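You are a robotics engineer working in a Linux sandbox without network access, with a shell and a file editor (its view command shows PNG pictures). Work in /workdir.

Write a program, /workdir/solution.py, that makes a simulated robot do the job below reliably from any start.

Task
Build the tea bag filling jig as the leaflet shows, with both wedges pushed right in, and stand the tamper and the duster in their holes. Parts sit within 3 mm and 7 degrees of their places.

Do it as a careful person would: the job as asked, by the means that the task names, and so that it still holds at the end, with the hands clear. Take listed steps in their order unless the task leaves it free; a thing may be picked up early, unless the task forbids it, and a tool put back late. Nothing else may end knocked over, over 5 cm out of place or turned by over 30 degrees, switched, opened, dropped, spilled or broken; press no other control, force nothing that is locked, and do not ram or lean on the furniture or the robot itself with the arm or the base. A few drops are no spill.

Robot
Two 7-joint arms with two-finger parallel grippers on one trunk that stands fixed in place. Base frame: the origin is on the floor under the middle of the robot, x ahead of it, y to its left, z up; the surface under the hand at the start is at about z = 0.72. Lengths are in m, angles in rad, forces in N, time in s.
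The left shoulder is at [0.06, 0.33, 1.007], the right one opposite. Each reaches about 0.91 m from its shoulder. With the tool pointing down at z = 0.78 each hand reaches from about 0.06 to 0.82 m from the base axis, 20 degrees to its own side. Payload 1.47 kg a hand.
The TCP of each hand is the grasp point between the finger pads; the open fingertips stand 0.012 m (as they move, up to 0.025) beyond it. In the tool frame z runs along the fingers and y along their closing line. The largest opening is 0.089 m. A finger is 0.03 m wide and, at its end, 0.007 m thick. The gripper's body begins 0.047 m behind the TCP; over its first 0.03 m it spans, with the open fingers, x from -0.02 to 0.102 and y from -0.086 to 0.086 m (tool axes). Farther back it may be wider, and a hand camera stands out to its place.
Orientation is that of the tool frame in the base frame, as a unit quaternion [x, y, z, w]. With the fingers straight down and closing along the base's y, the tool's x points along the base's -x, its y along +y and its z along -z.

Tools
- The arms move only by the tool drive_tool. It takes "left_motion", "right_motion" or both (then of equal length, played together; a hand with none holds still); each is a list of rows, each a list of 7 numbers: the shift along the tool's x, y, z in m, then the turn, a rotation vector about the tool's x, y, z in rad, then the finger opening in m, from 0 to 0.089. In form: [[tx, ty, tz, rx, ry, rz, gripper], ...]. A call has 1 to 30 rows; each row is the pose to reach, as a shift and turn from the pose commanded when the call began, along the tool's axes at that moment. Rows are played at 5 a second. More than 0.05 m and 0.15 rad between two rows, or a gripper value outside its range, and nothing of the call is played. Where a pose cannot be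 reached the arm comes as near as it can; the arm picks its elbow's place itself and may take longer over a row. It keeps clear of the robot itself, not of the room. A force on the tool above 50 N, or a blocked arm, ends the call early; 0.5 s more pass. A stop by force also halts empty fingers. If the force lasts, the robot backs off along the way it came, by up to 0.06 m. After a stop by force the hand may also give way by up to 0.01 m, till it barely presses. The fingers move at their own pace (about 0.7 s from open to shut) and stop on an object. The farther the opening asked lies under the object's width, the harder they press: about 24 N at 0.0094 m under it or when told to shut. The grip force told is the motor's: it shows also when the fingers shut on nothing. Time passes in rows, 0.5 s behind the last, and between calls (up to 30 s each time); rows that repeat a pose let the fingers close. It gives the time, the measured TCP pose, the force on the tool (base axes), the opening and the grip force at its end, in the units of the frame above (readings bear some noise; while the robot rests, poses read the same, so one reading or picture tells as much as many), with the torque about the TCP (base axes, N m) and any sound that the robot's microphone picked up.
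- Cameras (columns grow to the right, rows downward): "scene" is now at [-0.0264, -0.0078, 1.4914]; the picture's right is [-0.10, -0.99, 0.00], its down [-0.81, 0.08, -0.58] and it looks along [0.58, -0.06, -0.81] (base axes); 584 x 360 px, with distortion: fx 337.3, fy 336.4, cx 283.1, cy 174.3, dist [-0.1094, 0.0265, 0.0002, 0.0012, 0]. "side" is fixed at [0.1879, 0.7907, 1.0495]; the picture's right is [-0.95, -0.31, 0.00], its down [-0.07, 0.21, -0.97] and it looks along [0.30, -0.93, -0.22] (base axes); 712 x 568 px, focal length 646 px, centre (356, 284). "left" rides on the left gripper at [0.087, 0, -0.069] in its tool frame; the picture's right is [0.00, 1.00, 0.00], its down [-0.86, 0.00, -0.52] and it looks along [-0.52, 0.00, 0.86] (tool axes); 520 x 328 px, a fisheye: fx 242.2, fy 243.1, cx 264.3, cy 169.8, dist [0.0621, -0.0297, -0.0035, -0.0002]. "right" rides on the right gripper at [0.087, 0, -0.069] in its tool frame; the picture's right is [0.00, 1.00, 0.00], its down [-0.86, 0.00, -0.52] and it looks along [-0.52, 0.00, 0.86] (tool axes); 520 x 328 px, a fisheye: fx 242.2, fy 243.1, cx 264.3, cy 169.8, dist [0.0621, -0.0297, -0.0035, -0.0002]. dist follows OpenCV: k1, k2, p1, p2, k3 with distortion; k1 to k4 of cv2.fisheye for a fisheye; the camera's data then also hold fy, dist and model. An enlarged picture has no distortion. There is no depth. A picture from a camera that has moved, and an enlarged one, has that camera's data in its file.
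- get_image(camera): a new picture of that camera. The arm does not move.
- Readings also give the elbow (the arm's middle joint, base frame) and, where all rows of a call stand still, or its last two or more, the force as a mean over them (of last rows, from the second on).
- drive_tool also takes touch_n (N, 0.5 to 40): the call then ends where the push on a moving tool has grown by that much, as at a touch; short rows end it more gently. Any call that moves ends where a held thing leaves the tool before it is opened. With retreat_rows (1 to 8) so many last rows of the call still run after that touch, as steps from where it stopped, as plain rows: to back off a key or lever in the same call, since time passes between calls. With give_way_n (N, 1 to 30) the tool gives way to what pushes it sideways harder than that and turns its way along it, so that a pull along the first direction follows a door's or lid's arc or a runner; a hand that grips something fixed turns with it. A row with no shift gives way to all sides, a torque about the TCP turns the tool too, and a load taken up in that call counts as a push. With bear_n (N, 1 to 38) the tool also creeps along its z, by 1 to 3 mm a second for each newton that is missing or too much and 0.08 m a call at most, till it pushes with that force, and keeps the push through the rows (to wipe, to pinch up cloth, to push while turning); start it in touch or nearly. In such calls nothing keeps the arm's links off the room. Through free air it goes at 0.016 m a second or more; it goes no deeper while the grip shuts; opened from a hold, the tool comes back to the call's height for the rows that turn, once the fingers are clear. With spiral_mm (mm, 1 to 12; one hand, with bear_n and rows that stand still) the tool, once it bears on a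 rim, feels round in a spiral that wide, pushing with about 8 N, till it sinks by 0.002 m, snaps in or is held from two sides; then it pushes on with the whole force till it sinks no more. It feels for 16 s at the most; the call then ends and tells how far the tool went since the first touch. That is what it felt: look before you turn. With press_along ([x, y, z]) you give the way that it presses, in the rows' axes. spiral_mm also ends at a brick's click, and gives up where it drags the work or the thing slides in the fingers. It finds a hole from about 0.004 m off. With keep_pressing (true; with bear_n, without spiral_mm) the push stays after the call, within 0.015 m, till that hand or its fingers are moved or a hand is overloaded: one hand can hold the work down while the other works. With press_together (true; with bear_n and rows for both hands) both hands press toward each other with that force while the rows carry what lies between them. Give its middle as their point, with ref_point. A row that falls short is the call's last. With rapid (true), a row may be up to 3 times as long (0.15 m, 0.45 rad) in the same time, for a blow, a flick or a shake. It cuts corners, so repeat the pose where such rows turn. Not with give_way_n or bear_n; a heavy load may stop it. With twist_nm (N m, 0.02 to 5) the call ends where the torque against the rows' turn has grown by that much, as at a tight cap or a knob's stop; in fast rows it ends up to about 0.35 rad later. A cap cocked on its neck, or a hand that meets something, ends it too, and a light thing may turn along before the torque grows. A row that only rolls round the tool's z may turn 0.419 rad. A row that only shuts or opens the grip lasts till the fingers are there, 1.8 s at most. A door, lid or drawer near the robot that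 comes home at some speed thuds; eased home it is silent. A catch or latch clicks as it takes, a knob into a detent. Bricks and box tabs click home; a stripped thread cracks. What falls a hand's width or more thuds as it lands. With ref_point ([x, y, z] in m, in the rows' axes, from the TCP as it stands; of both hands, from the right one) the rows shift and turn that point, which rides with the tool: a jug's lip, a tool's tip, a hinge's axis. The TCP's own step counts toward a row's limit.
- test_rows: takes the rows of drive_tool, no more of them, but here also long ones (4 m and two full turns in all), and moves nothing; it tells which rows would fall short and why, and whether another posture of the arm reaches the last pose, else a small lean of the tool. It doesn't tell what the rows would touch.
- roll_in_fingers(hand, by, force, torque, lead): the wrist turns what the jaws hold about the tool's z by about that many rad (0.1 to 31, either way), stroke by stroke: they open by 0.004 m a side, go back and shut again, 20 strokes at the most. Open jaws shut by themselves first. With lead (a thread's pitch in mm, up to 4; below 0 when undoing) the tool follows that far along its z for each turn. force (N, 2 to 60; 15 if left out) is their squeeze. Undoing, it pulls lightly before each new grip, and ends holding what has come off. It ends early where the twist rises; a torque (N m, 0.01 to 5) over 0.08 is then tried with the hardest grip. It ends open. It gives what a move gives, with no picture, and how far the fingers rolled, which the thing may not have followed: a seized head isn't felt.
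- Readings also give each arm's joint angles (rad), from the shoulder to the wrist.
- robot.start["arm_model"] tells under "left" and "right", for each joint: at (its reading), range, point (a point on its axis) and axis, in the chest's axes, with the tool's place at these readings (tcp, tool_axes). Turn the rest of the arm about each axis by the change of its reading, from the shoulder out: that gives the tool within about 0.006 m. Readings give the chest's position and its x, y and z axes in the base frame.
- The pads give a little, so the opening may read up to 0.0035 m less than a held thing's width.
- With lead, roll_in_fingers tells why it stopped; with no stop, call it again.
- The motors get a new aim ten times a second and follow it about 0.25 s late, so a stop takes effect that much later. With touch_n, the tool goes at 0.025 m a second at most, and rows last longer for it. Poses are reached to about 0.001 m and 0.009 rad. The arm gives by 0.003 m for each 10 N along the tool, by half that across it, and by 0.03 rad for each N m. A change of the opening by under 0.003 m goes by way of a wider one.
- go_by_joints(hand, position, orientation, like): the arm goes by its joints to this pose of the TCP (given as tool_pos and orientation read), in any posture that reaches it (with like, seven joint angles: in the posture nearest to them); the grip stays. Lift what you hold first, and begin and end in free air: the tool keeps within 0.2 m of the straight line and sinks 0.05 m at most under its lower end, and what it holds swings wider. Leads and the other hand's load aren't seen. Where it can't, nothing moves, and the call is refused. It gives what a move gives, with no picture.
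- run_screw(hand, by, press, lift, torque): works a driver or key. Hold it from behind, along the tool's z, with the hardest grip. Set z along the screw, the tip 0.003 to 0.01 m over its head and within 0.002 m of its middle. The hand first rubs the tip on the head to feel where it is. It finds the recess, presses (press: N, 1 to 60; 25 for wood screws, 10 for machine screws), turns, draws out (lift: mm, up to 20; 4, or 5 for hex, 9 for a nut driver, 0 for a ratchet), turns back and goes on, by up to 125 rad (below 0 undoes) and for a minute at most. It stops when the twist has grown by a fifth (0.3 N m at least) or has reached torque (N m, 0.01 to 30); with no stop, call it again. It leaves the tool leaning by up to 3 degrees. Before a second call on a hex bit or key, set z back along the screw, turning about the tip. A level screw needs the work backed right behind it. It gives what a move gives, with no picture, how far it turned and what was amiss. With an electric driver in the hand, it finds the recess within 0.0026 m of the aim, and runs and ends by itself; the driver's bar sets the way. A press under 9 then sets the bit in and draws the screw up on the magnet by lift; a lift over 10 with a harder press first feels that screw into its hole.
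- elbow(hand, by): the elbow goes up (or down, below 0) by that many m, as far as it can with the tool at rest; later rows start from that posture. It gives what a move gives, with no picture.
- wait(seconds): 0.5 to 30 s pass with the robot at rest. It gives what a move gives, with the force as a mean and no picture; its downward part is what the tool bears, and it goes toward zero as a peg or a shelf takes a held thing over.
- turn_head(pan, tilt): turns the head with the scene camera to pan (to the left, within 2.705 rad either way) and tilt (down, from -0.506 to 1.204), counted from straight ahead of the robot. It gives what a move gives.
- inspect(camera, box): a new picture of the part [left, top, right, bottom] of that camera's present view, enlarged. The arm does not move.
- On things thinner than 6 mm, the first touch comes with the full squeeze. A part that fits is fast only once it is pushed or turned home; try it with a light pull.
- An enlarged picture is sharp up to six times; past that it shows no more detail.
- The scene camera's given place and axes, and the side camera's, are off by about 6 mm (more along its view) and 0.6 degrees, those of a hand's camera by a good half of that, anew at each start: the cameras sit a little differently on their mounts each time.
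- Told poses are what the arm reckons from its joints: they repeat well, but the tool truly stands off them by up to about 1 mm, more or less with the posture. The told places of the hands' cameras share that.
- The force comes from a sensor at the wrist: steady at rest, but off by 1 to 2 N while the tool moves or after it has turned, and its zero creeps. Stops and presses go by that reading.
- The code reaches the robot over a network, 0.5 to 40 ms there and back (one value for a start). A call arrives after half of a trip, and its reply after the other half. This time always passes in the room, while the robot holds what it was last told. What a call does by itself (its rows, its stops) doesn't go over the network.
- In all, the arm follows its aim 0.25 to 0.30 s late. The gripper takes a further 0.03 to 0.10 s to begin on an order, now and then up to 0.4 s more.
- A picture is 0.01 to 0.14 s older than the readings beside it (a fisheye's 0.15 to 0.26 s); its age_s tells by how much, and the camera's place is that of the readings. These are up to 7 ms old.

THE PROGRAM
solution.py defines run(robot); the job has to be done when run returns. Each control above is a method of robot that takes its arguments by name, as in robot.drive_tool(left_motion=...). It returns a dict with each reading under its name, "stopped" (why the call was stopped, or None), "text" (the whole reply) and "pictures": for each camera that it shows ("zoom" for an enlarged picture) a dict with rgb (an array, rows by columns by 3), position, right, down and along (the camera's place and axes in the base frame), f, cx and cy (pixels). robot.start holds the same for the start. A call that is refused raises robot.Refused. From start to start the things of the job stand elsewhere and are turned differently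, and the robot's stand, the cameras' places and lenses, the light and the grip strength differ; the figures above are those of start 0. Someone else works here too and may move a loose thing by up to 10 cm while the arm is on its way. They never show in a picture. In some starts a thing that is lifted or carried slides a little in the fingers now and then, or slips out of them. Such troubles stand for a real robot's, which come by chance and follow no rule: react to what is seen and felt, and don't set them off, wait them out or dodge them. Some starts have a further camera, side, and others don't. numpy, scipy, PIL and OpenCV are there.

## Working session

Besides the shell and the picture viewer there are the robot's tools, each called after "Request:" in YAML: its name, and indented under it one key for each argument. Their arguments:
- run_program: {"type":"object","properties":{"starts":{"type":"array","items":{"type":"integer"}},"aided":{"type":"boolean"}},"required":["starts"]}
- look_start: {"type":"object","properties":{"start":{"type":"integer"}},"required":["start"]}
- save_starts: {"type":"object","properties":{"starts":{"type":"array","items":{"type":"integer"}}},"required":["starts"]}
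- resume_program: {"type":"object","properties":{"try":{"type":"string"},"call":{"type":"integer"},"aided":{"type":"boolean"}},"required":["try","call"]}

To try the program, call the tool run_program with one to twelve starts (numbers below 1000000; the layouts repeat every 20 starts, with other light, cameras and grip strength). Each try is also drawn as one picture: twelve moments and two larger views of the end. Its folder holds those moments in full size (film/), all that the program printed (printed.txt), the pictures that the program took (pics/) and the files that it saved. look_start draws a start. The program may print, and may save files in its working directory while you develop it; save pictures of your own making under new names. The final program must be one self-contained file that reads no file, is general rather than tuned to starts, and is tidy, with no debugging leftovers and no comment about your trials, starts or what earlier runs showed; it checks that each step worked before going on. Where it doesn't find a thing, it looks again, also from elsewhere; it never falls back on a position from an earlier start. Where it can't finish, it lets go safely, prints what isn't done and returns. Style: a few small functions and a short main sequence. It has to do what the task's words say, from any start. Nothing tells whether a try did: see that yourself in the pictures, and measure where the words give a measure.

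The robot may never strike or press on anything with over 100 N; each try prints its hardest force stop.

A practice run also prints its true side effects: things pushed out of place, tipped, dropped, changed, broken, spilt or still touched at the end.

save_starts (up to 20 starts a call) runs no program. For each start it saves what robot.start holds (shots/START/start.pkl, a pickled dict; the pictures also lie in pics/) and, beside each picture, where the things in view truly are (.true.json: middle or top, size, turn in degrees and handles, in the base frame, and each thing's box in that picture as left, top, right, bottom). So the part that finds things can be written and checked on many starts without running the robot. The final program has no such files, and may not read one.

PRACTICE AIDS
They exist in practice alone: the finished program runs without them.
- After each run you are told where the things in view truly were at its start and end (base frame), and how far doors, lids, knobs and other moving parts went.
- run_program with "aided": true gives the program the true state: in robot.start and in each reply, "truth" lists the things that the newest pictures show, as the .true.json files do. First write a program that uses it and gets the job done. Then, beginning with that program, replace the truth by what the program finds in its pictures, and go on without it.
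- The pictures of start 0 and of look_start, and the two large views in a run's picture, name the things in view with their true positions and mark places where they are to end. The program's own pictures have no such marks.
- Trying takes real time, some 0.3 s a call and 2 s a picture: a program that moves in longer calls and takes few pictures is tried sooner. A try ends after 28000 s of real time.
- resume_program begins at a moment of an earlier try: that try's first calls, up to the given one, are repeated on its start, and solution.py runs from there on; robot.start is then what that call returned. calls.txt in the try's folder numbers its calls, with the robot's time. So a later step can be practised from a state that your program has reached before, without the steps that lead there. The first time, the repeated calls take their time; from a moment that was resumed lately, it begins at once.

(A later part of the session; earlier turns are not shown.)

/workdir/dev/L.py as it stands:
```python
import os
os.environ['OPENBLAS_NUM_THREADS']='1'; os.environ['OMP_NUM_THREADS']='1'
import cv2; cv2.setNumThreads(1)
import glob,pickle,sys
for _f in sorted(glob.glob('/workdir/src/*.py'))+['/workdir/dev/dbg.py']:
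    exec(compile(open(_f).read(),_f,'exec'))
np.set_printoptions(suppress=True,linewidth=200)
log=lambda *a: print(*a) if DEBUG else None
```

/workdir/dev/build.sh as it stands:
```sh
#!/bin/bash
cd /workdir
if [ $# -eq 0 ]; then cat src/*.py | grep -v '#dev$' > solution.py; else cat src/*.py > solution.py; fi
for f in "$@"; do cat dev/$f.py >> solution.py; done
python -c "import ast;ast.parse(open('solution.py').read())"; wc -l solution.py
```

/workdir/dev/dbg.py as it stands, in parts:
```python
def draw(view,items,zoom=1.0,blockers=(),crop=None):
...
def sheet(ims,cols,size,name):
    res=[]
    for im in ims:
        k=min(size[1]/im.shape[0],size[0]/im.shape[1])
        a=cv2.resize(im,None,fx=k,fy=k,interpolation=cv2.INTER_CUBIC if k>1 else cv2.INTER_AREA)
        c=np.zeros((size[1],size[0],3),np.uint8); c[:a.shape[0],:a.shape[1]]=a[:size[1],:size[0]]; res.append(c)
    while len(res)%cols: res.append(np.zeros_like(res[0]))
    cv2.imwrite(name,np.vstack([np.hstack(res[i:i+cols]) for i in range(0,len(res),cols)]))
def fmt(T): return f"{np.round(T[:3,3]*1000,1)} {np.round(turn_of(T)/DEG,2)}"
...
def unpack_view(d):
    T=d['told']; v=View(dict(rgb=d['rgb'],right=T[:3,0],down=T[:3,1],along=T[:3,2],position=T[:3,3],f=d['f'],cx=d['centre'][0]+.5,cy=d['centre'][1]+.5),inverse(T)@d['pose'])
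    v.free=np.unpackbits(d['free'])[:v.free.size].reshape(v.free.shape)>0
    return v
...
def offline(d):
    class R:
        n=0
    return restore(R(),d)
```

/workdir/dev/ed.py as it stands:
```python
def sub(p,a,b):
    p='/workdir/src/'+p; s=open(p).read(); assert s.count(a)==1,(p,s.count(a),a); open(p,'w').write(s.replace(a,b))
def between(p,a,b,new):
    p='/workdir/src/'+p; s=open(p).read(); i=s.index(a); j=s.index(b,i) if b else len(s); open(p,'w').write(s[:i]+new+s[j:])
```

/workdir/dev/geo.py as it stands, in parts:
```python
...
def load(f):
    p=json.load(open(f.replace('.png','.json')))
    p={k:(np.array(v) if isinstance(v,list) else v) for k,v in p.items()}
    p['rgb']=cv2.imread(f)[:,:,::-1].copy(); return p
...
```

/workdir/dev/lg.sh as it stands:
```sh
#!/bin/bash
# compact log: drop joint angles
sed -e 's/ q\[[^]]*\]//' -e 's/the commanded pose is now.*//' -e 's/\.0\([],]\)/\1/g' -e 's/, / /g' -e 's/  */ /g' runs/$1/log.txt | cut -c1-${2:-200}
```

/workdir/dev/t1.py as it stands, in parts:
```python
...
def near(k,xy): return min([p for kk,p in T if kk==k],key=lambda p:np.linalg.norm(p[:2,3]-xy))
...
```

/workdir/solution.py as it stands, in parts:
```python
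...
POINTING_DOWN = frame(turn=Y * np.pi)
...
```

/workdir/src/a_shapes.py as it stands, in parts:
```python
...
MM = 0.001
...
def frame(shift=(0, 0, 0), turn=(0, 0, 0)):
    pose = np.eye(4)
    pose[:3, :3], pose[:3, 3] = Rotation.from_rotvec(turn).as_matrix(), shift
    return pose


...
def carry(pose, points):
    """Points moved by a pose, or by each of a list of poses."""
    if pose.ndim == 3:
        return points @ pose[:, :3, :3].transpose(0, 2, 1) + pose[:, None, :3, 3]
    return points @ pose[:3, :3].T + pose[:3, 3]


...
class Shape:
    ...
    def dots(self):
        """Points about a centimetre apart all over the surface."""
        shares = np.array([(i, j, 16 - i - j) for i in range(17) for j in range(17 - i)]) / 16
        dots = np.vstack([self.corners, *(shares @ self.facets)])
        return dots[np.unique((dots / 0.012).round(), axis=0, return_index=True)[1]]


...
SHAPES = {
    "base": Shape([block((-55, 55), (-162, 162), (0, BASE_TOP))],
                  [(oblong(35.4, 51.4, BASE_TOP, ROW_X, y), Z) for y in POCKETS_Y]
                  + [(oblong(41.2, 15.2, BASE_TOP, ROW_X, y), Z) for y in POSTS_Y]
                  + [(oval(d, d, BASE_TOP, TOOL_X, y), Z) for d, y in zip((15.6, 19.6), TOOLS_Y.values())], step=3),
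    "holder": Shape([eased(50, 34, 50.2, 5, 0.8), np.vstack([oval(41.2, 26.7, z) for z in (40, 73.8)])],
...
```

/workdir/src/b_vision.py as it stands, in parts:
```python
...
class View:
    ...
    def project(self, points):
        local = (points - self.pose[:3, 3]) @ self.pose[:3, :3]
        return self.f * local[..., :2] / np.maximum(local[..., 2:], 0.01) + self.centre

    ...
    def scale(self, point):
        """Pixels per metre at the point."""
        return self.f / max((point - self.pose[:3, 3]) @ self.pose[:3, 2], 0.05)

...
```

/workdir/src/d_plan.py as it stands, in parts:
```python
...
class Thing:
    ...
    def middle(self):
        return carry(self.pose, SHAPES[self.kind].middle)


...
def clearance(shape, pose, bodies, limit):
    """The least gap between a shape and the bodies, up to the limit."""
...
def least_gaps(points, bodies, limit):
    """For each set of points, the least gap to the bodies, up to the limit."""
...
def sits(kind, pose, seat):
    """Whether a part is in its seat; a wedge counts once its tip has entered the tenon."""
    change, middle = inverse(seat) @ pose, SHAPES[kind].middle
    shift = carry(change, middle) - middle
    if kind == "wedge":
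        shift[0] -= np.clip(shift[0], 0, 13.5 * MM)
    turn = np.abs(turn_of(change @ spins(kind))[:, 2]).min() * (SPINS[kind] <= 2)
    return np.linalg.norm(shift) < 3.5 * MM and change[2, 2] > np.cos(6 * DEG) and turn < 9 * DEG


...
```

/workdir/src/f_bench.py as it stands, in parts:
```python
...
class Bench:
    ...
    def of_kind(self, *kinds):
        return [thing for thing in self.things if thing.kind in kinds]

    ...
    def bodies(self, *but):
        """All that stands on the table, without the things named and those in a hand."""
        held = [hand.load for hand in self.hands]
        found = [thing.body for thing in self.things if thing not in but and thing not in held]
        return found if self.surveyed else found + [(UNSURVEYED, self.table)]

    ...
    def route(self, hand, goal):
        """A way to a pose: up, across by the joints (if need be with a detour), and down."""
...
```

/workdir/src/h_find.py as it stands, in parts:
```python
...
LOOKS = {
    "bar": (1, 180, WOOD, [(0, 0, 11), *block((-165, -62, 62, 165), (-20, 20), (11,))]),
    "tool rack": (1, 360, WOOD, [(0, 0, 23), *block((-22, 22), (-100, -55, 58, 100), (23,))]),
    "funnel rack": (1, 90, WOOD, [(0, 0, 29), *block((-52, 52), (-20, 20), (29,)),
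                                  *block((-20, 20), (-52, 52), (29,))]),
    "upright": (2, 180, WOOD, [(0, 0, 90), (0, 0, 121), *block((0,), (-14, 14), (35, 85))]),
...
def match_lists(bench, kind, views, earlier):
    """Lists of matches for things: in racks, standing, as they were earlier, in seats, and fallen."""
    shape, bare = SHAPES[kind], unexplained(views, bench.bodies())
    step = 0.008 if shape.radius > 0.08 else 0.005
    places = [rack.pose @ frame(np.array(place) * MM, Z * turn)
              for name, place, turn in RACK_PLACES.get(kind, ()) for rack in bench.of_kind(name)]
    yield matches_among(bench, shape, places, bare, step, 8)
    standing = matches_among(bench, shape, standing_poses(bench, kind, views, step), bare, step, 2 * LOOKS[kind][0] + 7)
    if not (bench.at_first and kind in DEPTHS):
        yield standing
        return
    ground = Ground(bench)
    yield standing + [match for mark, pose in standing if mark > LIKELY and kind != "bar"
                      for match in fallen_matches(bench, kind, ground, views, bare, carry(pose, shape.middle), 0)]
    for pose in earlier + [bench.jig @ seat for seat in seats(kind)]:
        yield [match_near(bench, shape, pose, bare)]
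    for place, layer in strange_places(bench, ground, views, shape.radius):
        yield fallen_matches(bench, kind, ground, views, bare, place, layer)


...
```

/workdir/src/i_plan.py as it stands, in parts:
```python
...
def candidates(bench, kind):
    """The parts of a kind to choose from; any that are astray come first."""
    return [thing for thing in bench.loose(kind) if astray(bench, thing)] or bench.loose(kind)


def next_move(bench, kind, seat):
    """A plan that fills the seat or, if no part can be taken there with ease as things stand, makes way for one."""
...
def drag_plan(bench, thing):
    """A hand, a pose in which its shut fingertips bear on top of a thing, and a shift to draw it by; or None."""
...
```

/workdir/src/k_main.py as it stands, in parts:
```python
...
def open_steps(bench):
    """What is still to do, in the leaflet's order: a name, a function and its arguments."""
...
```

View /workdir/v/a.png

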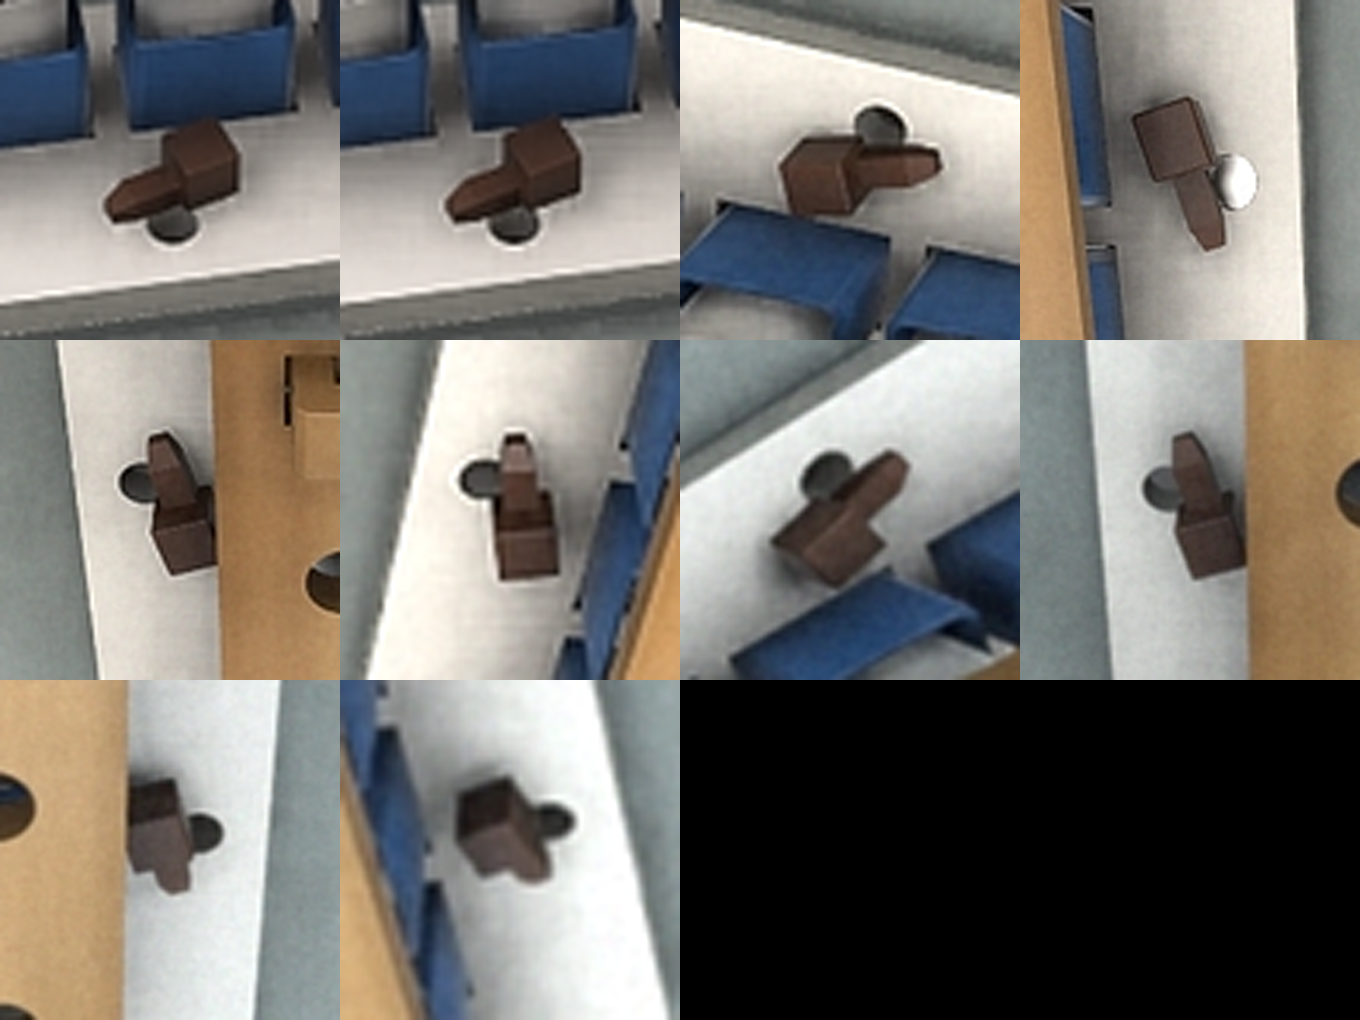

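```bash
cd /workdir; cat > dev/t44.py <<'EOF'
exec(open('/workdir/dev/L.py').read())
for D in sys.argv[1:]:
    b=offline(pickle.load(open(sorted(glob.glob(D+'/s*_*.pkl'))[0],'rb'))); W=b.of_kind('wedge'); b.things=[t for t in b.things if t not in W]
    vs=[unpack_view(v) for v in pickle.load(open(sorted(glob.glob(D+'/v*.pkl'))[0],'rb'))['views']]
    found=list(match_lists(b,'wedge',vs,[]))[1]
    for m,p in found:
        if m>1.0:
            t=Thing('wedge',p); dots=carry(p,SHAPES['wedge'].dots); near=min(b.things,key=lambda o:clearance(*t.body,[o.body],0.1))
            print(D[5:],round(m,2),fmt(p),'true' if any(np.linalg.norm(w.middle-t.middle)<0.01 for w in W) else '',near.kind,round(1000*least_gaps(dots[None,dots[:,2]>t.middle[2]],b.bodies(),0.05)[0]))
EOF
python dev/t44.py runs/021_start{32,38,20} runs/024_start{75,69} &
cat > dev/t45.py <<'EOF'
exec(open('/workdir/dev/L.py').read())
for f in sys.argv[1:]:
    b=offline(pickle.load(open(f,'rb'))); kind,seat=next(s for s in open_steps(b) if s[1] is bring)[2:]
    p=next_move(b,kind,seat); print(f,p and round(p.cost,1))
    if not p:
        d=drag_plan(b,candidates(b,kind)[0]); print('  drag',d and (d[0].name,fmt(d[1]),d[2]))
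    for h in b.hands: print('  ',h.name,len(b.route(h,frame((0.26,0.38*h.side,1.06),Z*np.pi)@POINTING_DOWN)))
EOF
python dev/t45.py runs/024_start71/s{297,337,369,409,419}_wedge.pkl; wait
```

```text
021_start32 1.66 [432.1 257.5 719.6] [ 0.02 -0.   -7.74] true funnel 50
021_start32 1.61 [394.8  91.2 719.3] [  0.01  -0.01 -32.24] true bar 24
021_start32 1.06 [ 603.6 -287.2  719.6] [ -0.    -0.   -86.41]  tool rack -6
021_start32 1.38 [ 667.7 -442.5  719.5] [ -0.  -0. -96.]  tool rack -4
021_start32 1.14 [504.2 264.8 719.6] [ 0.   -0.   81.43]  funnel rack -12
021_start38 1.72 [348.2  85.8 720.8] [ -0.03  -0.01 -77.23] true bar 34
021_start38 1.32 [ 617.6 -441.9  720.8] [ -0.    -0.   -97.13]  tool rack -5
021_start38 1.62 [406.7 329.6 720.8] [  -0.02   -0.02 -105.91] true funnel 50
021_start38 1.23 [ 618.1 -372.4  720.8] [ -0.     0.   -94.21]  tool rack -3
021_start38 1.18 [ 618.  -424.8  720.8] [ -0.     0.   -91.44]  tool rack -3
021_start38 1.03 [450.7 199.9 720.8] [-0.  -0.  69.7]  funnel rack -10
021_start38 1.1 [ 617.5 -320.3  720.8] [ -0.     0.   -93.76]  tool rack -4
021_start20 1.66 [368.4 -38.9 720.5] [ -0.01  -0.02 -65.23] true holder 43
021_start20 1.66 [371.7 142.8 720.5] [ 0.01 -0.01 77.95] true funnel 41
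021_start20 1.17 [ 667.8 -423.   720.5] [ -0.     0.   -94.08]  tool rack -3
021_start20 1.05 [ 668.  -441.1  720.5] [ -0.     0.   -95.74]  tool rack -3
024_start75 1.67 [450.6 300.5 721. ] [-0.   -0.01 97.2 ] true funnel rack 50
024_start75 1.67 [421.3 240.  721.1] [  0.01  -0.02 141.95] true bar 33
024_start75 1.21 [ 669.1 -390.9  721. ] [ -0.     0.   -93.55]  tool rack -3
024_start75 1.15 [ 668.8 -327.3  721. ] [ -0.     0.   -93.76]  tool rack -3
024_start75 1.13 [ 668.2 -379.3  721. ] [  0.     0.   -88.32]  tool rack -2
024_start69 1.5 [500.7 229.4 719.3] [ -0.    -0.01 -47.49] true funnel 50
024_start69 1.39 [520.5  71.7 719.2] [-0.   -0.01 33.13] true funnel 50
024_start69 1.12 [ 766.2 -545.   719.2] [ -0.     0.   -93.43]  tool rack -2
024_start69 1.08 [ 766.7 -493.7  719.2] [ -0.     0.   -95.37]  tool rack -3
runs/024_start71/s297_wedge.pkl None
  drag ('right', '[ 557.5 -120.6  785.1] [152.36  30.31   6.72]', array([-0.07,  0.  ,  0.  ]))
   right 2
   left 2
runs/024_start71/s337_wedge.pkl None
  drag ('right', '[ 557.3 -120.6  785.4] [152.36  30.31   6.72]', array([-0.07,  0.  ,  0.  ]))
   right 2
   left 2
runs/024_start71/s369_wedge.pkl None
  drag ('right', '[ 556.6 -120.7  785.3] [152.36  30.31   6.72]', array([-0.07,  0.  ,  0.  ]))
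   right 2
   left 2
runs/024_start71/s409_wedge.pkl 10.4
   right 2
   left 2
runs/024_start71/s419_wedge.pkl 10.7
   right 2
   left 2
```

```bash
cd /workdir; cat > /tmp/e.py <<'EOF'
exec(open('/workdir/dev/ed.py').read())
sub('h_find.py','''bare, step, 2 * LOOKS[kind][0] + 7)
''','''bare, step, 2 * LOOKS[kind][0] + 7)
    standing = [(mark, pose) for mark, pose in standing if clearance(shape, pose, bench.bodies(), 0.01) > -2 * MM]
''')
EOF
python /tmp/e.py; python dev/t44.py runs/021_start{32,38,20} runs/024_start{75,69} &  python dev/t44.py runs/024_start{62,70,74} runs/019_start{28,54,57}; wait; dev/lg.sh 024_start69 200 | grep -B22 -A3 SETBACK | grep -v stock
```

```text
021_start32 1.66 [432.1 257.5 719.6] [ 0.02 -0.   -7.74] true funnel 50
021_start32 1.61 [394.8  91.2 719.3] [  0.01  -0.01 -32.24] true bar 24
021_start38 1.72 [348.2  85.8 720.8] [ -0.03  -0.01 -77.23] true bar 34
021_start38 1.62 [406.7 329.6 720.8] [  -0.02   -0.02 -105.91] true funnel 50
021_start20 1.66 [368.4 -38.9 720.5] [ -0.01  -0.02 -65.23] true holder 43
021_start20 1.66 [371.7 142.8 720.5] [ 0.01 -0.01 77.95] true funnel 41
024_start75 1.67 [450.6 300.5 721. ] [-0.   -0.01 97.2 ] true funnel rack 50
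024_start75 1.67 [421.3 240.  721.1] [  0.01  -0.02 141.95] true bar 33
024_start69 1.5 [500.7 229.4 719.3] [ -0.    -0.01 -47.49] true funnel 50
024_start69 1.39 [520.5  71.7 719.2] [-0.   -0.01 33.13] true funnel 50
024_start62 1.61 [452.4 247.9 721.8] [-0.   -0.01 81.5 ] true funnel rack 38
024_start62 1.53 [388.3 285.4 721.7] [-0.   -0.   58.35] true funnel rack 50
024_start70 1.68 [495.4 314.6 722.2] [  0.    -0.03 -49.51] true funnel 50
024_start70 1.6 [498.1 390.8 722.2] [ -0.    -0.01 -38.22] true funnel 49
024_start74 1.69 [440.9 255.8 720.4] [ 0.01 -0.01  4.74] true funnel 31
024_start74 1.64 [514.1 203.3 720.3] [  -0.05   -0.01 -111.31]  bar 26
019_start28 1.64 [407.5 177.8 721.6] [-0.  -0.  62.1] true funnel 50
019_start28 1.49 [381.9  76.9 721.7] [  0.01  -0.   -22.33] true bar 50
019_start54 1.67 [443.8 256.3 719.8] [0.01 0.   4.65] true funnel 31
019_start54 1.48 [516.4 202.7 719.8] [  -0.01   -0.   -110.81] true bar 26
019_start57 1.67 [494.5 176.5 720. ] [  -0.03    0.01 -173.21] true funnel rack 43
019_start57 1.68 [450.7 124.3 719.9] [ -0.01  -0.01 -75.25] true bar 49
 #331 516s r drive [0 -0 20 0 0 -0 6] {'touch_n': 8} -> [708.8 -335 886.4] F[-0.1 0.1 -0.1] g17.9 
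 reg [0.5 0.9 0.8] [ 0.02 -0.04 -0. ] 0.78 0.26
 reg [ 0.2 -0.4 -0.2] [ 0.11 0.05 -0.14] 0.97 0.47
 held [-0.3 -1. 0.7] [-0.09 1.39 0.07] 0.8 0.56
 vs seat [25.1 0.6 23.5] [-0.21 -1.32 0.02]
 #335 519s r drive [-0.4 0.7 16.6 3.6 -23.1 0.3 6] {'touch_n': 3} -> [707.7 -334.3 870.5] F[0.5 -0.1 -0.3] g17.9 
 reg [0.5 0.9 1. ] [ 0.17 -0.03 -0.03] 0.76 0.23
 reg [ 0.2 -0.4 -0.2] [ 0.11 0.04 -0.14] 0.96 0.47
 held [ 0.2 0.3 -0.2] [ 0.01 -0.4 0.07] 0.76 0.49
 vs seat [23.8 -0.8 7.4] [-0.03 -0.1 -0.03]
 #339 524s r drive [0.5 -0.8 11.4 0.5 -1.8 -0.5 6] {'touch_n': 2} -> [708.8 -335.1 862.2] F[-0.3 0 0.8] g17.9 stopped in row 7 (right hand): the force on the tool changed by as much as was asked; the 
 #340 525s r drive [-0.7 0.4 -0.6 0.5 6.7 -0.5 6] -> [707.9 -334.6 862.8] F[-0.3 0 0] g17.9 
 #341 526s r drive [-11.7 -0.5 0.2 0.5 -1.8 -0.5 6] {'touch_n': 3} -> [708.7 -322.5 862.7] F[-0.1 0 0.6] g17.9 
 reg [1.1 4.4 2. ] [ 0.01 0.02 -0.02] 0.72 0.2
 reg [0.4 4. 0.1] [ 0.1 0.02 -0.1 ] 0.86 0.44
 held [-0. -0.1 -0.3] [-0.01 0.04 0. ] 0.75 0.33
 vs seat [15.6 -0.3 -1.2] [ 0.01 0.02 -0.03]
 #345 530s r drive [0 0 0 0 0 0 34] -> [708.7 -322.4 862.7] F[0.1 0 0] g33.9 
 #346 532s r drive [-1.8 -0.2 -80 -0 0 -0 34] -> [708.6 -322.6 942.4] F[0.1 0 -0.4] g33.9 
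 reg [0.3 0.7 1. ] [ 0.13 0.04 -0.11] 0.83 0.33
 reg [ 0.1 -0.1 -0.1] [ 0.12 0.03 -0.11] 0.98 0.46
 seated [16.8 0.3 -1.2] [0.1 0.17 0.27] 0.79 0.8
SETBACK the wedge is not in its seat
 #350 537s r go_by -> [259.5 -440.1 1060.1] F[0 0.3 0.2] g33.9 
 #351 539s r drive [0 0 0 0 0 0 89] -> [259.7 -440.2 1060.2] F[0.2 -0.1 0.2] g88.9 
 #355 542s l go_by -> [502 26.5 1048.6] F[-0.4 -0.1 -0.6] g88.9 
```

```bash
cd /workdir; for d in runs/019_* runs/021_* runs/024_*; do grep -B8 '^  seated' $d/log.txt | grep 'vs seat\|seated' | awk '{gsub(/[][]/," "); if($1=="vs") v=$3; else if($2>8) printf "%s>%s ", v,$2; }'; done; echo; grep -h 'CAUGHT' runs/019_*/log.txt runs/021_*/log.txt runs/024_*/log.txt | sort | uniq -c | head -30
```

```text
14.3>12.5 12.6>11. 13.5>13.1 13.>10.6 14.>10.2 13.6>12.8 13.8>13.2 14.9>13.7 13.2>12.8 14.>13.2 13.8>13.7 14.3>13.4 13.6>12.9 15.4>14.4 14.5>14. 13.>13. 13.8>13.9 13.3>13.1 13.2>12.3 12.6>12.3 13.9>14.1 14.6>14. 14.4>13.9 14.2>13.6 13.4>13.1 14.4>14. 15.>14.1 16.3>16.8 14.5>13.6 15.6>16.8 12.9>12.4 14.>14. 14.6>13.9 15.1>14.5 15.2>12.8 16.8>17. 15.6>15.8 12.7>12.2 14.9>13.7 12.8>12.1 
      1   CAUGHT bar 15.8
      1   CAUGHT bar 16.2
      1   CAUGHT bar 32.2
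      1   CAUGHT bar 33.0
      1   CAUGHT bar 6.9
      1   CAUGHT bar 7.1
      1   CAUGHT duster 10.7
      1   CAUGHT duster 15.7
      1   CAUGHT duster 15.9
      1   CAUGHT duster 16.4
      1   CAUGHT tamper 10.6
      1   CAUGHT tamper 10.8
      1   CAUGHT tamper 11.7
      1   CAUGHT tamper 12.4
      1   CAUGHT tamper 12.7
      1   CAUGHT tamper 13.0
      2   CAUGHT tamper 13.1
      2   CAUGHT tamper 13.2
      1   CAUGHT tamper 13.4
      1   CAUGHT tamper 13.5
      2   CAUGHT tamper 13.7
      1   CAUGHT tamper 14.1
      1   CAUGHT tamper 14.2
      2   CAUGHT tamper 14.4
      1   CAUGHT tamper 14.5
      1   CAUGHT tamper 14.6
      3   CAUGHT tamper 14.7
      2   CAUGHT tamper 14.8
      1   CAUGHT tamper 14.9
      3   CAUGHT tamper 15.0
```

```bash
cd /workdir; cat > /tmp/e.py <<'EOF'
exec(open('/workdir/dev/ed.py').read())
sub('d_plan.py','np.clip(shift[0], 0, 13.5 * MM)','np.clip(shift[0], 0, 15 * MM)')
EOF
python /tmp/e.py; grep -c CAUGHT runs/024_*/log.txt; grep -h 'CAUGHT\|NUDGE\|slid\|REFUSED' runs/024_*/log.txt | cut -c1-200; dev/build.sh dbg
```

```text
runs/024_start62/log.txt:0
runs/024_start69/log.txt:19
runs/024_start70/log.txt:0
runs/024_start71/log.txt:0
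runs/024_start72/log.txt:0
runs/024_start74/log.txt:0
runs/024_start75/log.txt:0
runs/024_start76/log.txt:0
  slid [-0.5 -2.1 -0.1] [-0.66 -0.06 -0.01] 0.83 0.71
  CAUGHT upright 12.8
  CAUGHT upright 11.6
  CAUGHT upright 10.4
  CAUGHT upright 12.0
  CAUGHT upright 12.5
  CAUGHT upright 12.5
  slid [ 1.4  0.  -1.1] [ 0.21 -3.79 -0.01] 0.9 0.75
  CAUGHT upright 13.9
  CAUGHT upright 13.7
  CAUGHT upright 13.9
  CAUGHT upright 14.1
  CAUGHT upright 13.8
  CAUGHT upright 14.0
  CAUGHT upright 14.0
  CAUGHT upright 14.0
  CAUGHT upright 14.1
  CAUGHT upright 13.8
  CAUGHT upright 13.6
  CAUGHT upright 13.7
  CAUGHT upright 13.8
  slid [-1.7  0.2  1.3] [-0.1   1.62  0.27] 1.0 0.8
  slid [ 1.1  0.1 -0.5] [ 0.16 -2.38 -0.51] 0.89 0.78
  slid [ 1.1  0.2 -0.7] [-0.01 -1.52 -0.17] 0.88 0.76
  slid [ 0.2 -0.6 -2.2] [-0.03  1.59  0.45] 0.87 0.69
  slid [-1.6  0.5  1.9] [-0.09  0.06 -0.06] 0.83 0.74
2060 solution.py
```

```bash
cd /workdir; dev/lg.sh 024_start69 150 | awk '/PLAN upright/{n++} n==2' | awk '/PLAN bar/{exit} 1' | sed -e 's/stopped in row \([0-9]*\).*/STOP\1/' | grep -v "touch_n': 12" | head -75; ls runs/024_start69 | grep upright
```

```text
PLAN upright upright right 0.7 [ -55.8 -364. -0. ] [ 0.19 -0. 143.31] [ 20. 140. 8.] [ -0. -0. -90.]
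 #207 354s r drive [0 0 0 0 0 0 30] -> [709.3 -305.7 920.3] F[-0.1 0.2 0] g30.4 
 #208 357s r go_by -> [634.7 -524.9 906.5] F[-0.3 0.3 -0.4] g30.4 
pick upright right moved [-1.6 -0.7 -0.2] [-0.2 -0.11 -1.89] 0.83 0.93
 #211 362s r drive [-12.3 -2.3 69.1 -3.1 -3.6 34.4 30] {'touch_n': 5} -> [636.2 -525.9 836.1] F[0.2 0.4 -0.2] g30.4 
 #212 363s r drive [0 0 0 0 0 0 2] -> [636.2 -525.9 836.2] F[-0.1 0.3 -0.1] g14.0 
 #213 366s r drive [27.3 -0.1 -157.6 0 -0 -0 2] -> [636 -526.2 996.6] F[0 0.3 -0.4] g14.0 
 #214 368s r go_by -> [706 -24.8 991.5] F[0.6 0 0] g14.0 
 #215 373s r drive [-17.4 0 98.5 -0 -0 -0 2] {'touch_n': 8} -> [705.9 -24.7 891.5] F[0.2 0 -0.4] g14.0 
 reg [-0.9 -0.4 0.7] [-0.01 0.01 0.05] 0.76 0.3
 reg [ 0.1 -0.1 -0. ] [ 0.01 -0.03 0.03] 0.86 0.53
 held [-1.4 0.3 0.8] [-0.16 0.29 -0.09] 0.91 0.61
 vs seat [ 0.3 0.4 45.6] [ 0.4 -0.15 0.15]
 #219 376s r drive [-3.2 0 20.3 2.1 -7 3 2] {'touch_n': 6} -> [706.1 -25 871.3] F[-0.2 0 -0.6] g14.0 
 reg [-0.8 -0.5 0.8] [-0.03 0.01 0.02] 0.82 0.3
 reg [ 0.2 -0.1 -0.1] [ 0.01 -0.03 0.03] 0.85 0.51
 slid [ 1.4 0. -1.1] [ 0.21 -3.79 -0.01] 0.9 0.75
 held [ 1.4 0. -1.1] [ 0.21 -3.79 -0.01] 0.9 0.63
 vs seat [-0. -7.2 26.1] [-3.97 0.08 0.12]
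 #223 380s r drive [-2.1 -0.1 6.9 -1.6 69.4 1.7 2] {'touch_n': 6} -> [705.4 -24.6 864.1] F[0.3 -0.4 -0.1] g14.0 
 #224 382s r drive [-2.1 0.2 7.8 0.5 -1.1 -2 2] {'touch_n': 6} -> [705.6 -24.2 858.8] F[-1.4 -0.7 3.9] g14.0 
 #225 383s r drive [-5.5 0.6 21.1 0.2 -1.1 -0 2] {'touch_n': 6} -> [705.9 -24.4 858.9] F[0 -0.2 0.6] g14.0 STOP4
 CAUGHT upright 13.9
 #227 385s r drive [-0 -0.3 0 0.2 0.9 -0 2] {'touch_n': 6} -> [705.2 -24.3 864] F[0.1 0.1 -0.5] g14.0 
 #228 387s r drive [-1.9 -0.5 7.8 0.2 0.9 -0 2] {'touch_n': 6} -> [705.4 -23.7 858.6] F[-0.4 -0.7 3.6] g14.0 
 #229 388s r drive [-5.3 0.1 21 0.2 -1.1 -0 2] {'touch_n': 6} -> [705.7 -23.6 858.7] F[0 -0.1 0.3] g14.0 STOP3
 CAUGHT upright 13.7
 reg [-0.4 -0.4 0.5] [-0.03 0.01 0.01] 0.71 0.31
 reg [ 0.1 -0.1 -0. ] [ 0.01 -0.03 0.03] 0.85 0.51
 held [ 0.5 -0.3 0.5] [-0.33 0.07 -0.26] 0.93 0.62
 vs seat [-0.7 -0.5 18.9] [ 0.02 -0.4 0.18]
 #234 391s r drive [1.9 1.5 -5.8 6 -0.4 4.7 2] {'touch_n': 6} -> [705.2 -24.4 869.7] F[-0.2 -0.1 -0.5] g14.0 
 reg [-0.4 -0.6 0.9] [-0.03 0.03 -0. ] 0.74 0.29
 reg [ 0.2 -0.1 -0. ] [ 0.01 -0.03 0.03] 0.85 0.52
 held [-0.3 0.1 -0.6] [-0.21 0.25 -0.07] 0.93 0.63
 vs seat [-0.5 0.8 24.8] [ 0.41 -0.03 0.16]
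 #238 394s r drive [-1.3 0.6 5.6 -0.2 -7.2 2.9 2] {'touch_n': 6} -> [705.5 -25.9 864.5] F[-0.1 -0.1 -0.6] g14.0 
 #239 396s r drive [-2 -0.7 8.3 1 3 -7 2] {'touch_n': 6} -> [706 -24.8 858.8] F[-1 -0.8 4.1] g14.0 
 #240 397s r drive [-5.6 0.4 21.1 0.1 -1.2 1 2] {'touch_n': 6} -> [705.9 -24.5 858.8] F[0.2 0.1 0.5] g14.0 STOP4
 CAUGHT upright 13.9
 #242 399s r drive [-0.3 -1.6 -0 1.8 -5.2 3.2 2] {'touch_n': 6} -> [705 -23.1 863.3] F[0 0 -0.3] g14.0 
 #243 400s r drive [-1.2 1.1 7.2 -0.1 5 2.9 2] {'touch_n': 6} -> [706 -25.1 858.9] F[-1 -1.4 4.6] g14.0 
 #244 402s r drive [-5.7 -0.7 21.2 -1.3 -7.2 -5.2 2] {'touch_n': 6} -> [706.7 -24.8 859] F[0.1 0.2 0.6] g14.0 STOP4
 CAUGHT upright 14.1
 #246 403s r drive [0.3 1.5 -0.9 0.7 -3.3 -5 2] {'touch_n': 6} -> [706.2 -25.9 864.3] F[0 0.1 -0.5] g14.0 
 #247 405s r drive [-2.6 0.3 8 -4.1 7 2.4 2] {'touch_n': 6} -> [705.3 -25.7 858.7] F[-0.6 -0.2 2.9] g14.0 
 #248 406s r drive [-5 0.6 21.2 -2.2 -5.2 2.7 2] {'touch_n': 6} -> [705.8 -25.7 858.7] F[-0.1 -0.2 0.5] g14.0 STOP4
 CAUGHT upright 13.8
 #250 408s r drive [1.3 -0.9 -0 5.5 3 5.7 2] {'touch_n': 6} -> [706.7 -25 864] F[-0.1 0.1 -0.4] g14.0 
 #251 410s r drive [-1.9 0.3 7.8 -0.9 0.7 -7.3 2] {'touch_n': 6} -> [706.8 -25.1 858.9] F[-1.3 -0.3 3.5] g14.0 
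 #252 411s r drive [-5.4 0.4 21.3 -2 -9.2 0.8 2] {'touch_n': 6} -> [707.6 -25 858.9] F[-0.1 0 0.9] g14.0 STOP4
 CAUGHT upright 14.0
 #254 413s r drive [-2.2 0.4 -0.7 -4.2 -7.2 2.5 2] {'touch_n': 6} -> [704 -25.4 863.7] F[0.2 0 -0.3] g14.0 
 #255 414s r drive [-1.6 -0.2 7.6 3.8 2.9 3.4 2] {'touch_n': 6} -> [704.6 -25.4 858.9] F[-0.9 -0.6 3.9] g14.0 
 #256 416s r drive [-5.5 0 21.3 -1.9 0.8 0.7 2] {'touch_n': 6} -> [705.4 -24.7 858.9] F[-0.1 -0.1 0.6] g14.0 STOP4
 CAUGHT upright 14.0
 #258 417s r drive [1.2 -2.8 -0.7 -1.7 -3.2 -1.3 2] {'touch_n': 6} -> [705 -22.4 864.1] F[0 -0.2 -0.6] g14.0 
 #259 419s r drive [-1.4 0.8 8 -3.9 5 0.5 2] {'touch_n': 6} -> [706.5 -23.2 858.9] F[-0.6 -0.6 2.6] g14.0 
 #260 420s r drive [-6.2 0 21.1 8 -1.3 1.9 2] {'touch_n': 6} -> [706.2 -23.4 858.9] F[0.5 -0.1 0.6] g14.0 STOP4
 CAUGHT upright 14.0
 #262 422s r drive [-0.5 3.7 -0.3 6 0.7 1.6 2] {'touch_n': 6} -> [705.8 -26.7 864.3] F[-0.4 -0.2 -0.3] g14.0 
 #263 424s r drive [-2.3 0.5 8 -1.9 -1.2 0.7 2] {'touch_n': 6} -> [705.7 -26.9 858.8] F[-0.4 -0.4 3.2] g14.0 
 #264 425s r drive [-5.3 0.4 21.2 0.2 -7.2 -1 2] {'touch_n': 6} -> [706.1 -27 859] F[-0.2 0 1.5] g14.0 STOP4
 CAUGHT upright 14.1
 reg [-0.5 -0.5 0.5] [-0.02 0.03 0.03] 0.75 0.29
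 reg [ 0.2 -0.1 -0. ] [ 0.01 -0.03 0.02] 0.85 0.51
 held [ 0.2 -0.1 0.3] [ 0.24 -0.17 0.18] 0.87 0.61
 vs seat [ 1.2 -0.2 18.2] [-0.21 0.49 -0.18]
 #269 430s r drive [1.3 -2.3 -6.6 -7.5 3.8 -5.1 2] {'touch_n': 6} -> [705.1 -25.5 870.3] F[0.1 -0.1 -0.3] g14.0 
 reg [-0.6 -0.6 0.6] [-0.02 0.02 0.02] 0.75 0.29
 reg [ 0.2 -0.1 -0. ] [ 0.01 -0.03 0.02] 0.85 0.51
 held [-0.5 0.3 0.1] [0.05 0.1 0.12] 0.93 0.62
 vs seat [ 0.1 -0.9 25.3] [-0.26 0.11 -0.33]
 #273 432s r drive [-1.1 -0.2 6.2 -0.5 4.5 -6.1 2] {'touch_n': 6} -> [705.3 -25 864.5] F[-0.3 0 -0.4] g14.0 
 #274 434s r drive [-1.8 -0 8.2 0.5 -5.7 2.1 2] {'touch_n': 6} -> [705.9 -24.1 859] F[-0.9 -0.4 3.3] g14.0 
k019_pick_upright.pkl
k020_held_upright.pkl
k021_held_upright.pkl
k022_held_upright.pkl
k023_held_upright.pkl
k024_seated_upright.pkl
k025_pick_upright.pkl
k026_held_upright.pkl
k027_held_upright.pkl
k028_held_upright.pkl
k029_held_upright.pkl
k030_held_upright.pkl
k031_held_upright.pkl
k032_seated_upright.pkl
s149_upright.pkl
s206_upright.pkl
```

```bash
cd /workdir; dev/lg.sh 024_start69 150 | awk '/PLAN upright/{n++} n==2' | awk '/PLAN bar/{exit} 1' | sed -e 's/stopped in row \([0-9]*\).*/STOP\1/' | grep -v "touch_n': 12" | tail -n +75; cat dev/ovj.py; python dev/ovj.py a runs/024_start69/k0{28,30}_held_upright.pkl
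```

```text
 #274 434s r drive [-1.8 -0 8.2 0.5 -5.7 2.1 2] {'touch_n': 6} -> [705.9 -24.1 859] F[-0.9 -0.4 3.3] g14.0 
 #275 435s r drive [-5.5 0.9 21.2 -1.7 0.3 3.8 2] {'touch_n': 6} -> [705.7 -24.2 858.9] F[0 -0.1 0.7] g14.0 STOP4
 CAUGHT upright 13.8
 #277 437s r drive [-0.2 -1 -0.3 -2.2 6.4 -8.3 2] {'touch_n': 6} -> [705.7 -24.2 863.6] F[-0.2 0.1 -0.4] g14.0 
 #278 439s r drive [-2 -0.2 7.2 6.2 -1.7 4.8 2] {'touch_n': 6} -> [705.6 -23.6 858.7] F[-0.8 -1.2 3] g14.0 
 #279 440s r drive [-5.3 0.5 20.9 0.5 -1.7 2.1 2] {'touch_n': 6} -> [705.9 -23.6 858.7] F[0.2 -0.1 0.4] g14.0 STOP4
 CAUGHT upright 13.6
 #281 442s r drive [-0 2.4 -0.5 -3.7 -1.7 3.6 2] {'touch_n': 6} -> [705 -25.6 864.6] F[0.1 0.2 -0.5] g14.0 
 #282 443s r drive [-1.5 0.4 8.4 -2.5 -1.7 -6.3 2] {'touch_n': 6} -> [705.2 -25.5 858.8] F[-1.4 -0.6 3.9] g14.0 
 #283 445s r drive [-4.7 0.4 21.2 6.3 -1.7 4.8 2] {'touch_n': 6} -> [705.4 -25.7 858.8] F[0 -0.3 0.5] g14.0 STOP4
 CAUGHT upright 13.7
 #285 446s r drive [1.4 -0.7 -0.3 0.5 8.4 2.1 2] {'touch_n': 6} -> [706.4 -25.5 864.5] F[0.2 -0.2 -0.3] g14.0 
 #286 448s r drive [-1.7 -0.5 8.2 2.5 -3.7 2.3 2] {'touch_n': 6} -> [707 -24 858.8] F[-1.2 -0.4 3.8] g14.0 
 #287 449s r drive [-5.4 1.1 21 -4.5 -3.7 -6.6 2] {'touch_n': 6} -> [707.4 -24.2 858.9] F[0.2 -0.1 0.6] g14.0 STOP4
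 CAUGHT upright 13.8
 #289 451s r drive [-3.3 0.7 -0.8 -4.5 -3.7 -6.6 2] {'touch_n': 6} -> [704.2 -25.4 863.8] F[0.1 0 -0.7] g14.0 
 #290 453s r drive [-1.8 -0.4 7.5 2.5 -1.7 2.3 2] {'touch_n': 6} -> [703.5 -24.8 857.8] F[-1.6 -0.1 2] g14.0 
 #291 455s r drive [-4.1 0.3 20.3 2.6 10.4 2.3 2] {'touch_n': 6} -> [704.1 -25.1 843.3] F[0.3 0 0.1] g14.0 STOP7
 #292 456s r drive [0 0 0 0 0 0 20] -> [704 -25.1 843.4] F[0.1 -0.2 0.1] g20.3 
 #293 458s r drive [18.3 -0.2 -77.9 0 0 0 20] -> [703.5 -24.7 923.5] F[-0.2 0.1 -0.1] g20.3 
 reg [-0.9 -0.4 -0.1] [-0.01 0.03 0.01] 0.81 0.28
 reg [ 0.2 -0.1 -0. ] [ 0.01 -0.03 0.02] 0.86 0.52
 seated [ 0.9 -0.3 0.1] [ 0.25 -0.26 -0.16] 0.88 0.83
exec(open('/workdir/dev/L.py').read())
# usage: ovj.py out files...  whole first view with the part and the base drawn
ims=[]
for f in sys.argv[2:]:
    d=pickle.load(open(f,'rb')); bl=[(SHAPES[k],p) for k,p,*s in d['things']]+[(SHAPES[d['kind']],d['pose'])]
    v=unpack_view(d['views'][0]); ims.append(draw(v,[(SHAPES[d['kind']],d['pose']),(SHAPES['base'],d['things'][0][1],(0,0,255))],1.0,bl))
    print(v.rgb.shape,np.round(carry(inverse(d['jig']),v.pose[:3,3])*1000))
sheet(ims,2,(680,600),'v/'+sys.argv[1]+'.png')
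(520, 520, 3) [ 86. 140. 230.]
(520, 520, 3) [ 88. 135. 229.]
```

View /workdir/v/a.png

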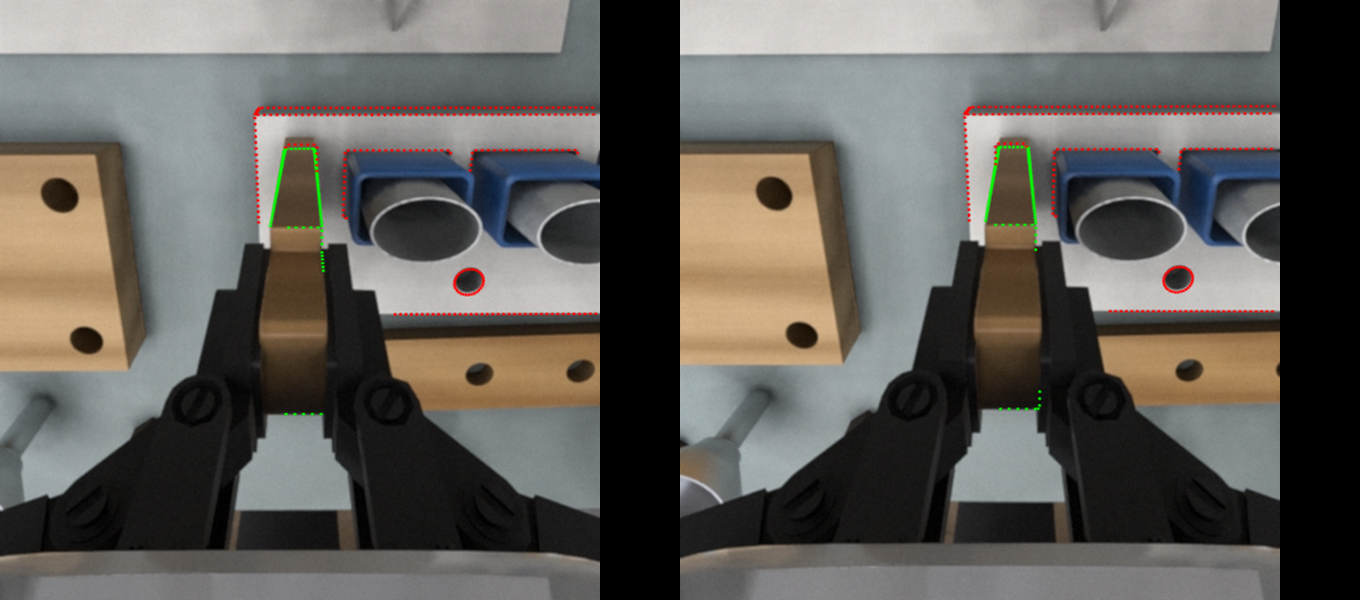

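```bash
cd /workdir; cat > dev/t46.py <<'EOF'
exec(open('/workdir/dev/L.py').read())
ims=[]
for f in sys.argv[1:]:
    d=pickle.load(open(f,'rb')); bl=[(SHAPES[k],p) for k,p,*s in d['things']]+[(SHAPES[d['kind']],d['pose'])]
    for v in map(unpack_view,d['views']):
        p=d['pose'][:3,3]; c=v.project(p); R=int(0.035*v.scale(p)); z=5
        for items in ([],[(SHAPES[d['kind']],d['pose']),(SHAPES['base'],d['things'][0][1],(0,0,255))]):
            im=draw(v,items,z,bl); a=((c-R)*z).astype(int).clip(0); ims.append(im[a[1]:a[1]+2*R*z,a[0]:a[0]+2*R*z])
sheet(ims,4,(340,340),'v/a.png')
EOF
python dev/t46.py runs/024_start69/k0{26,27,28}_held_upright.pkl
```

```text
(no output)
```

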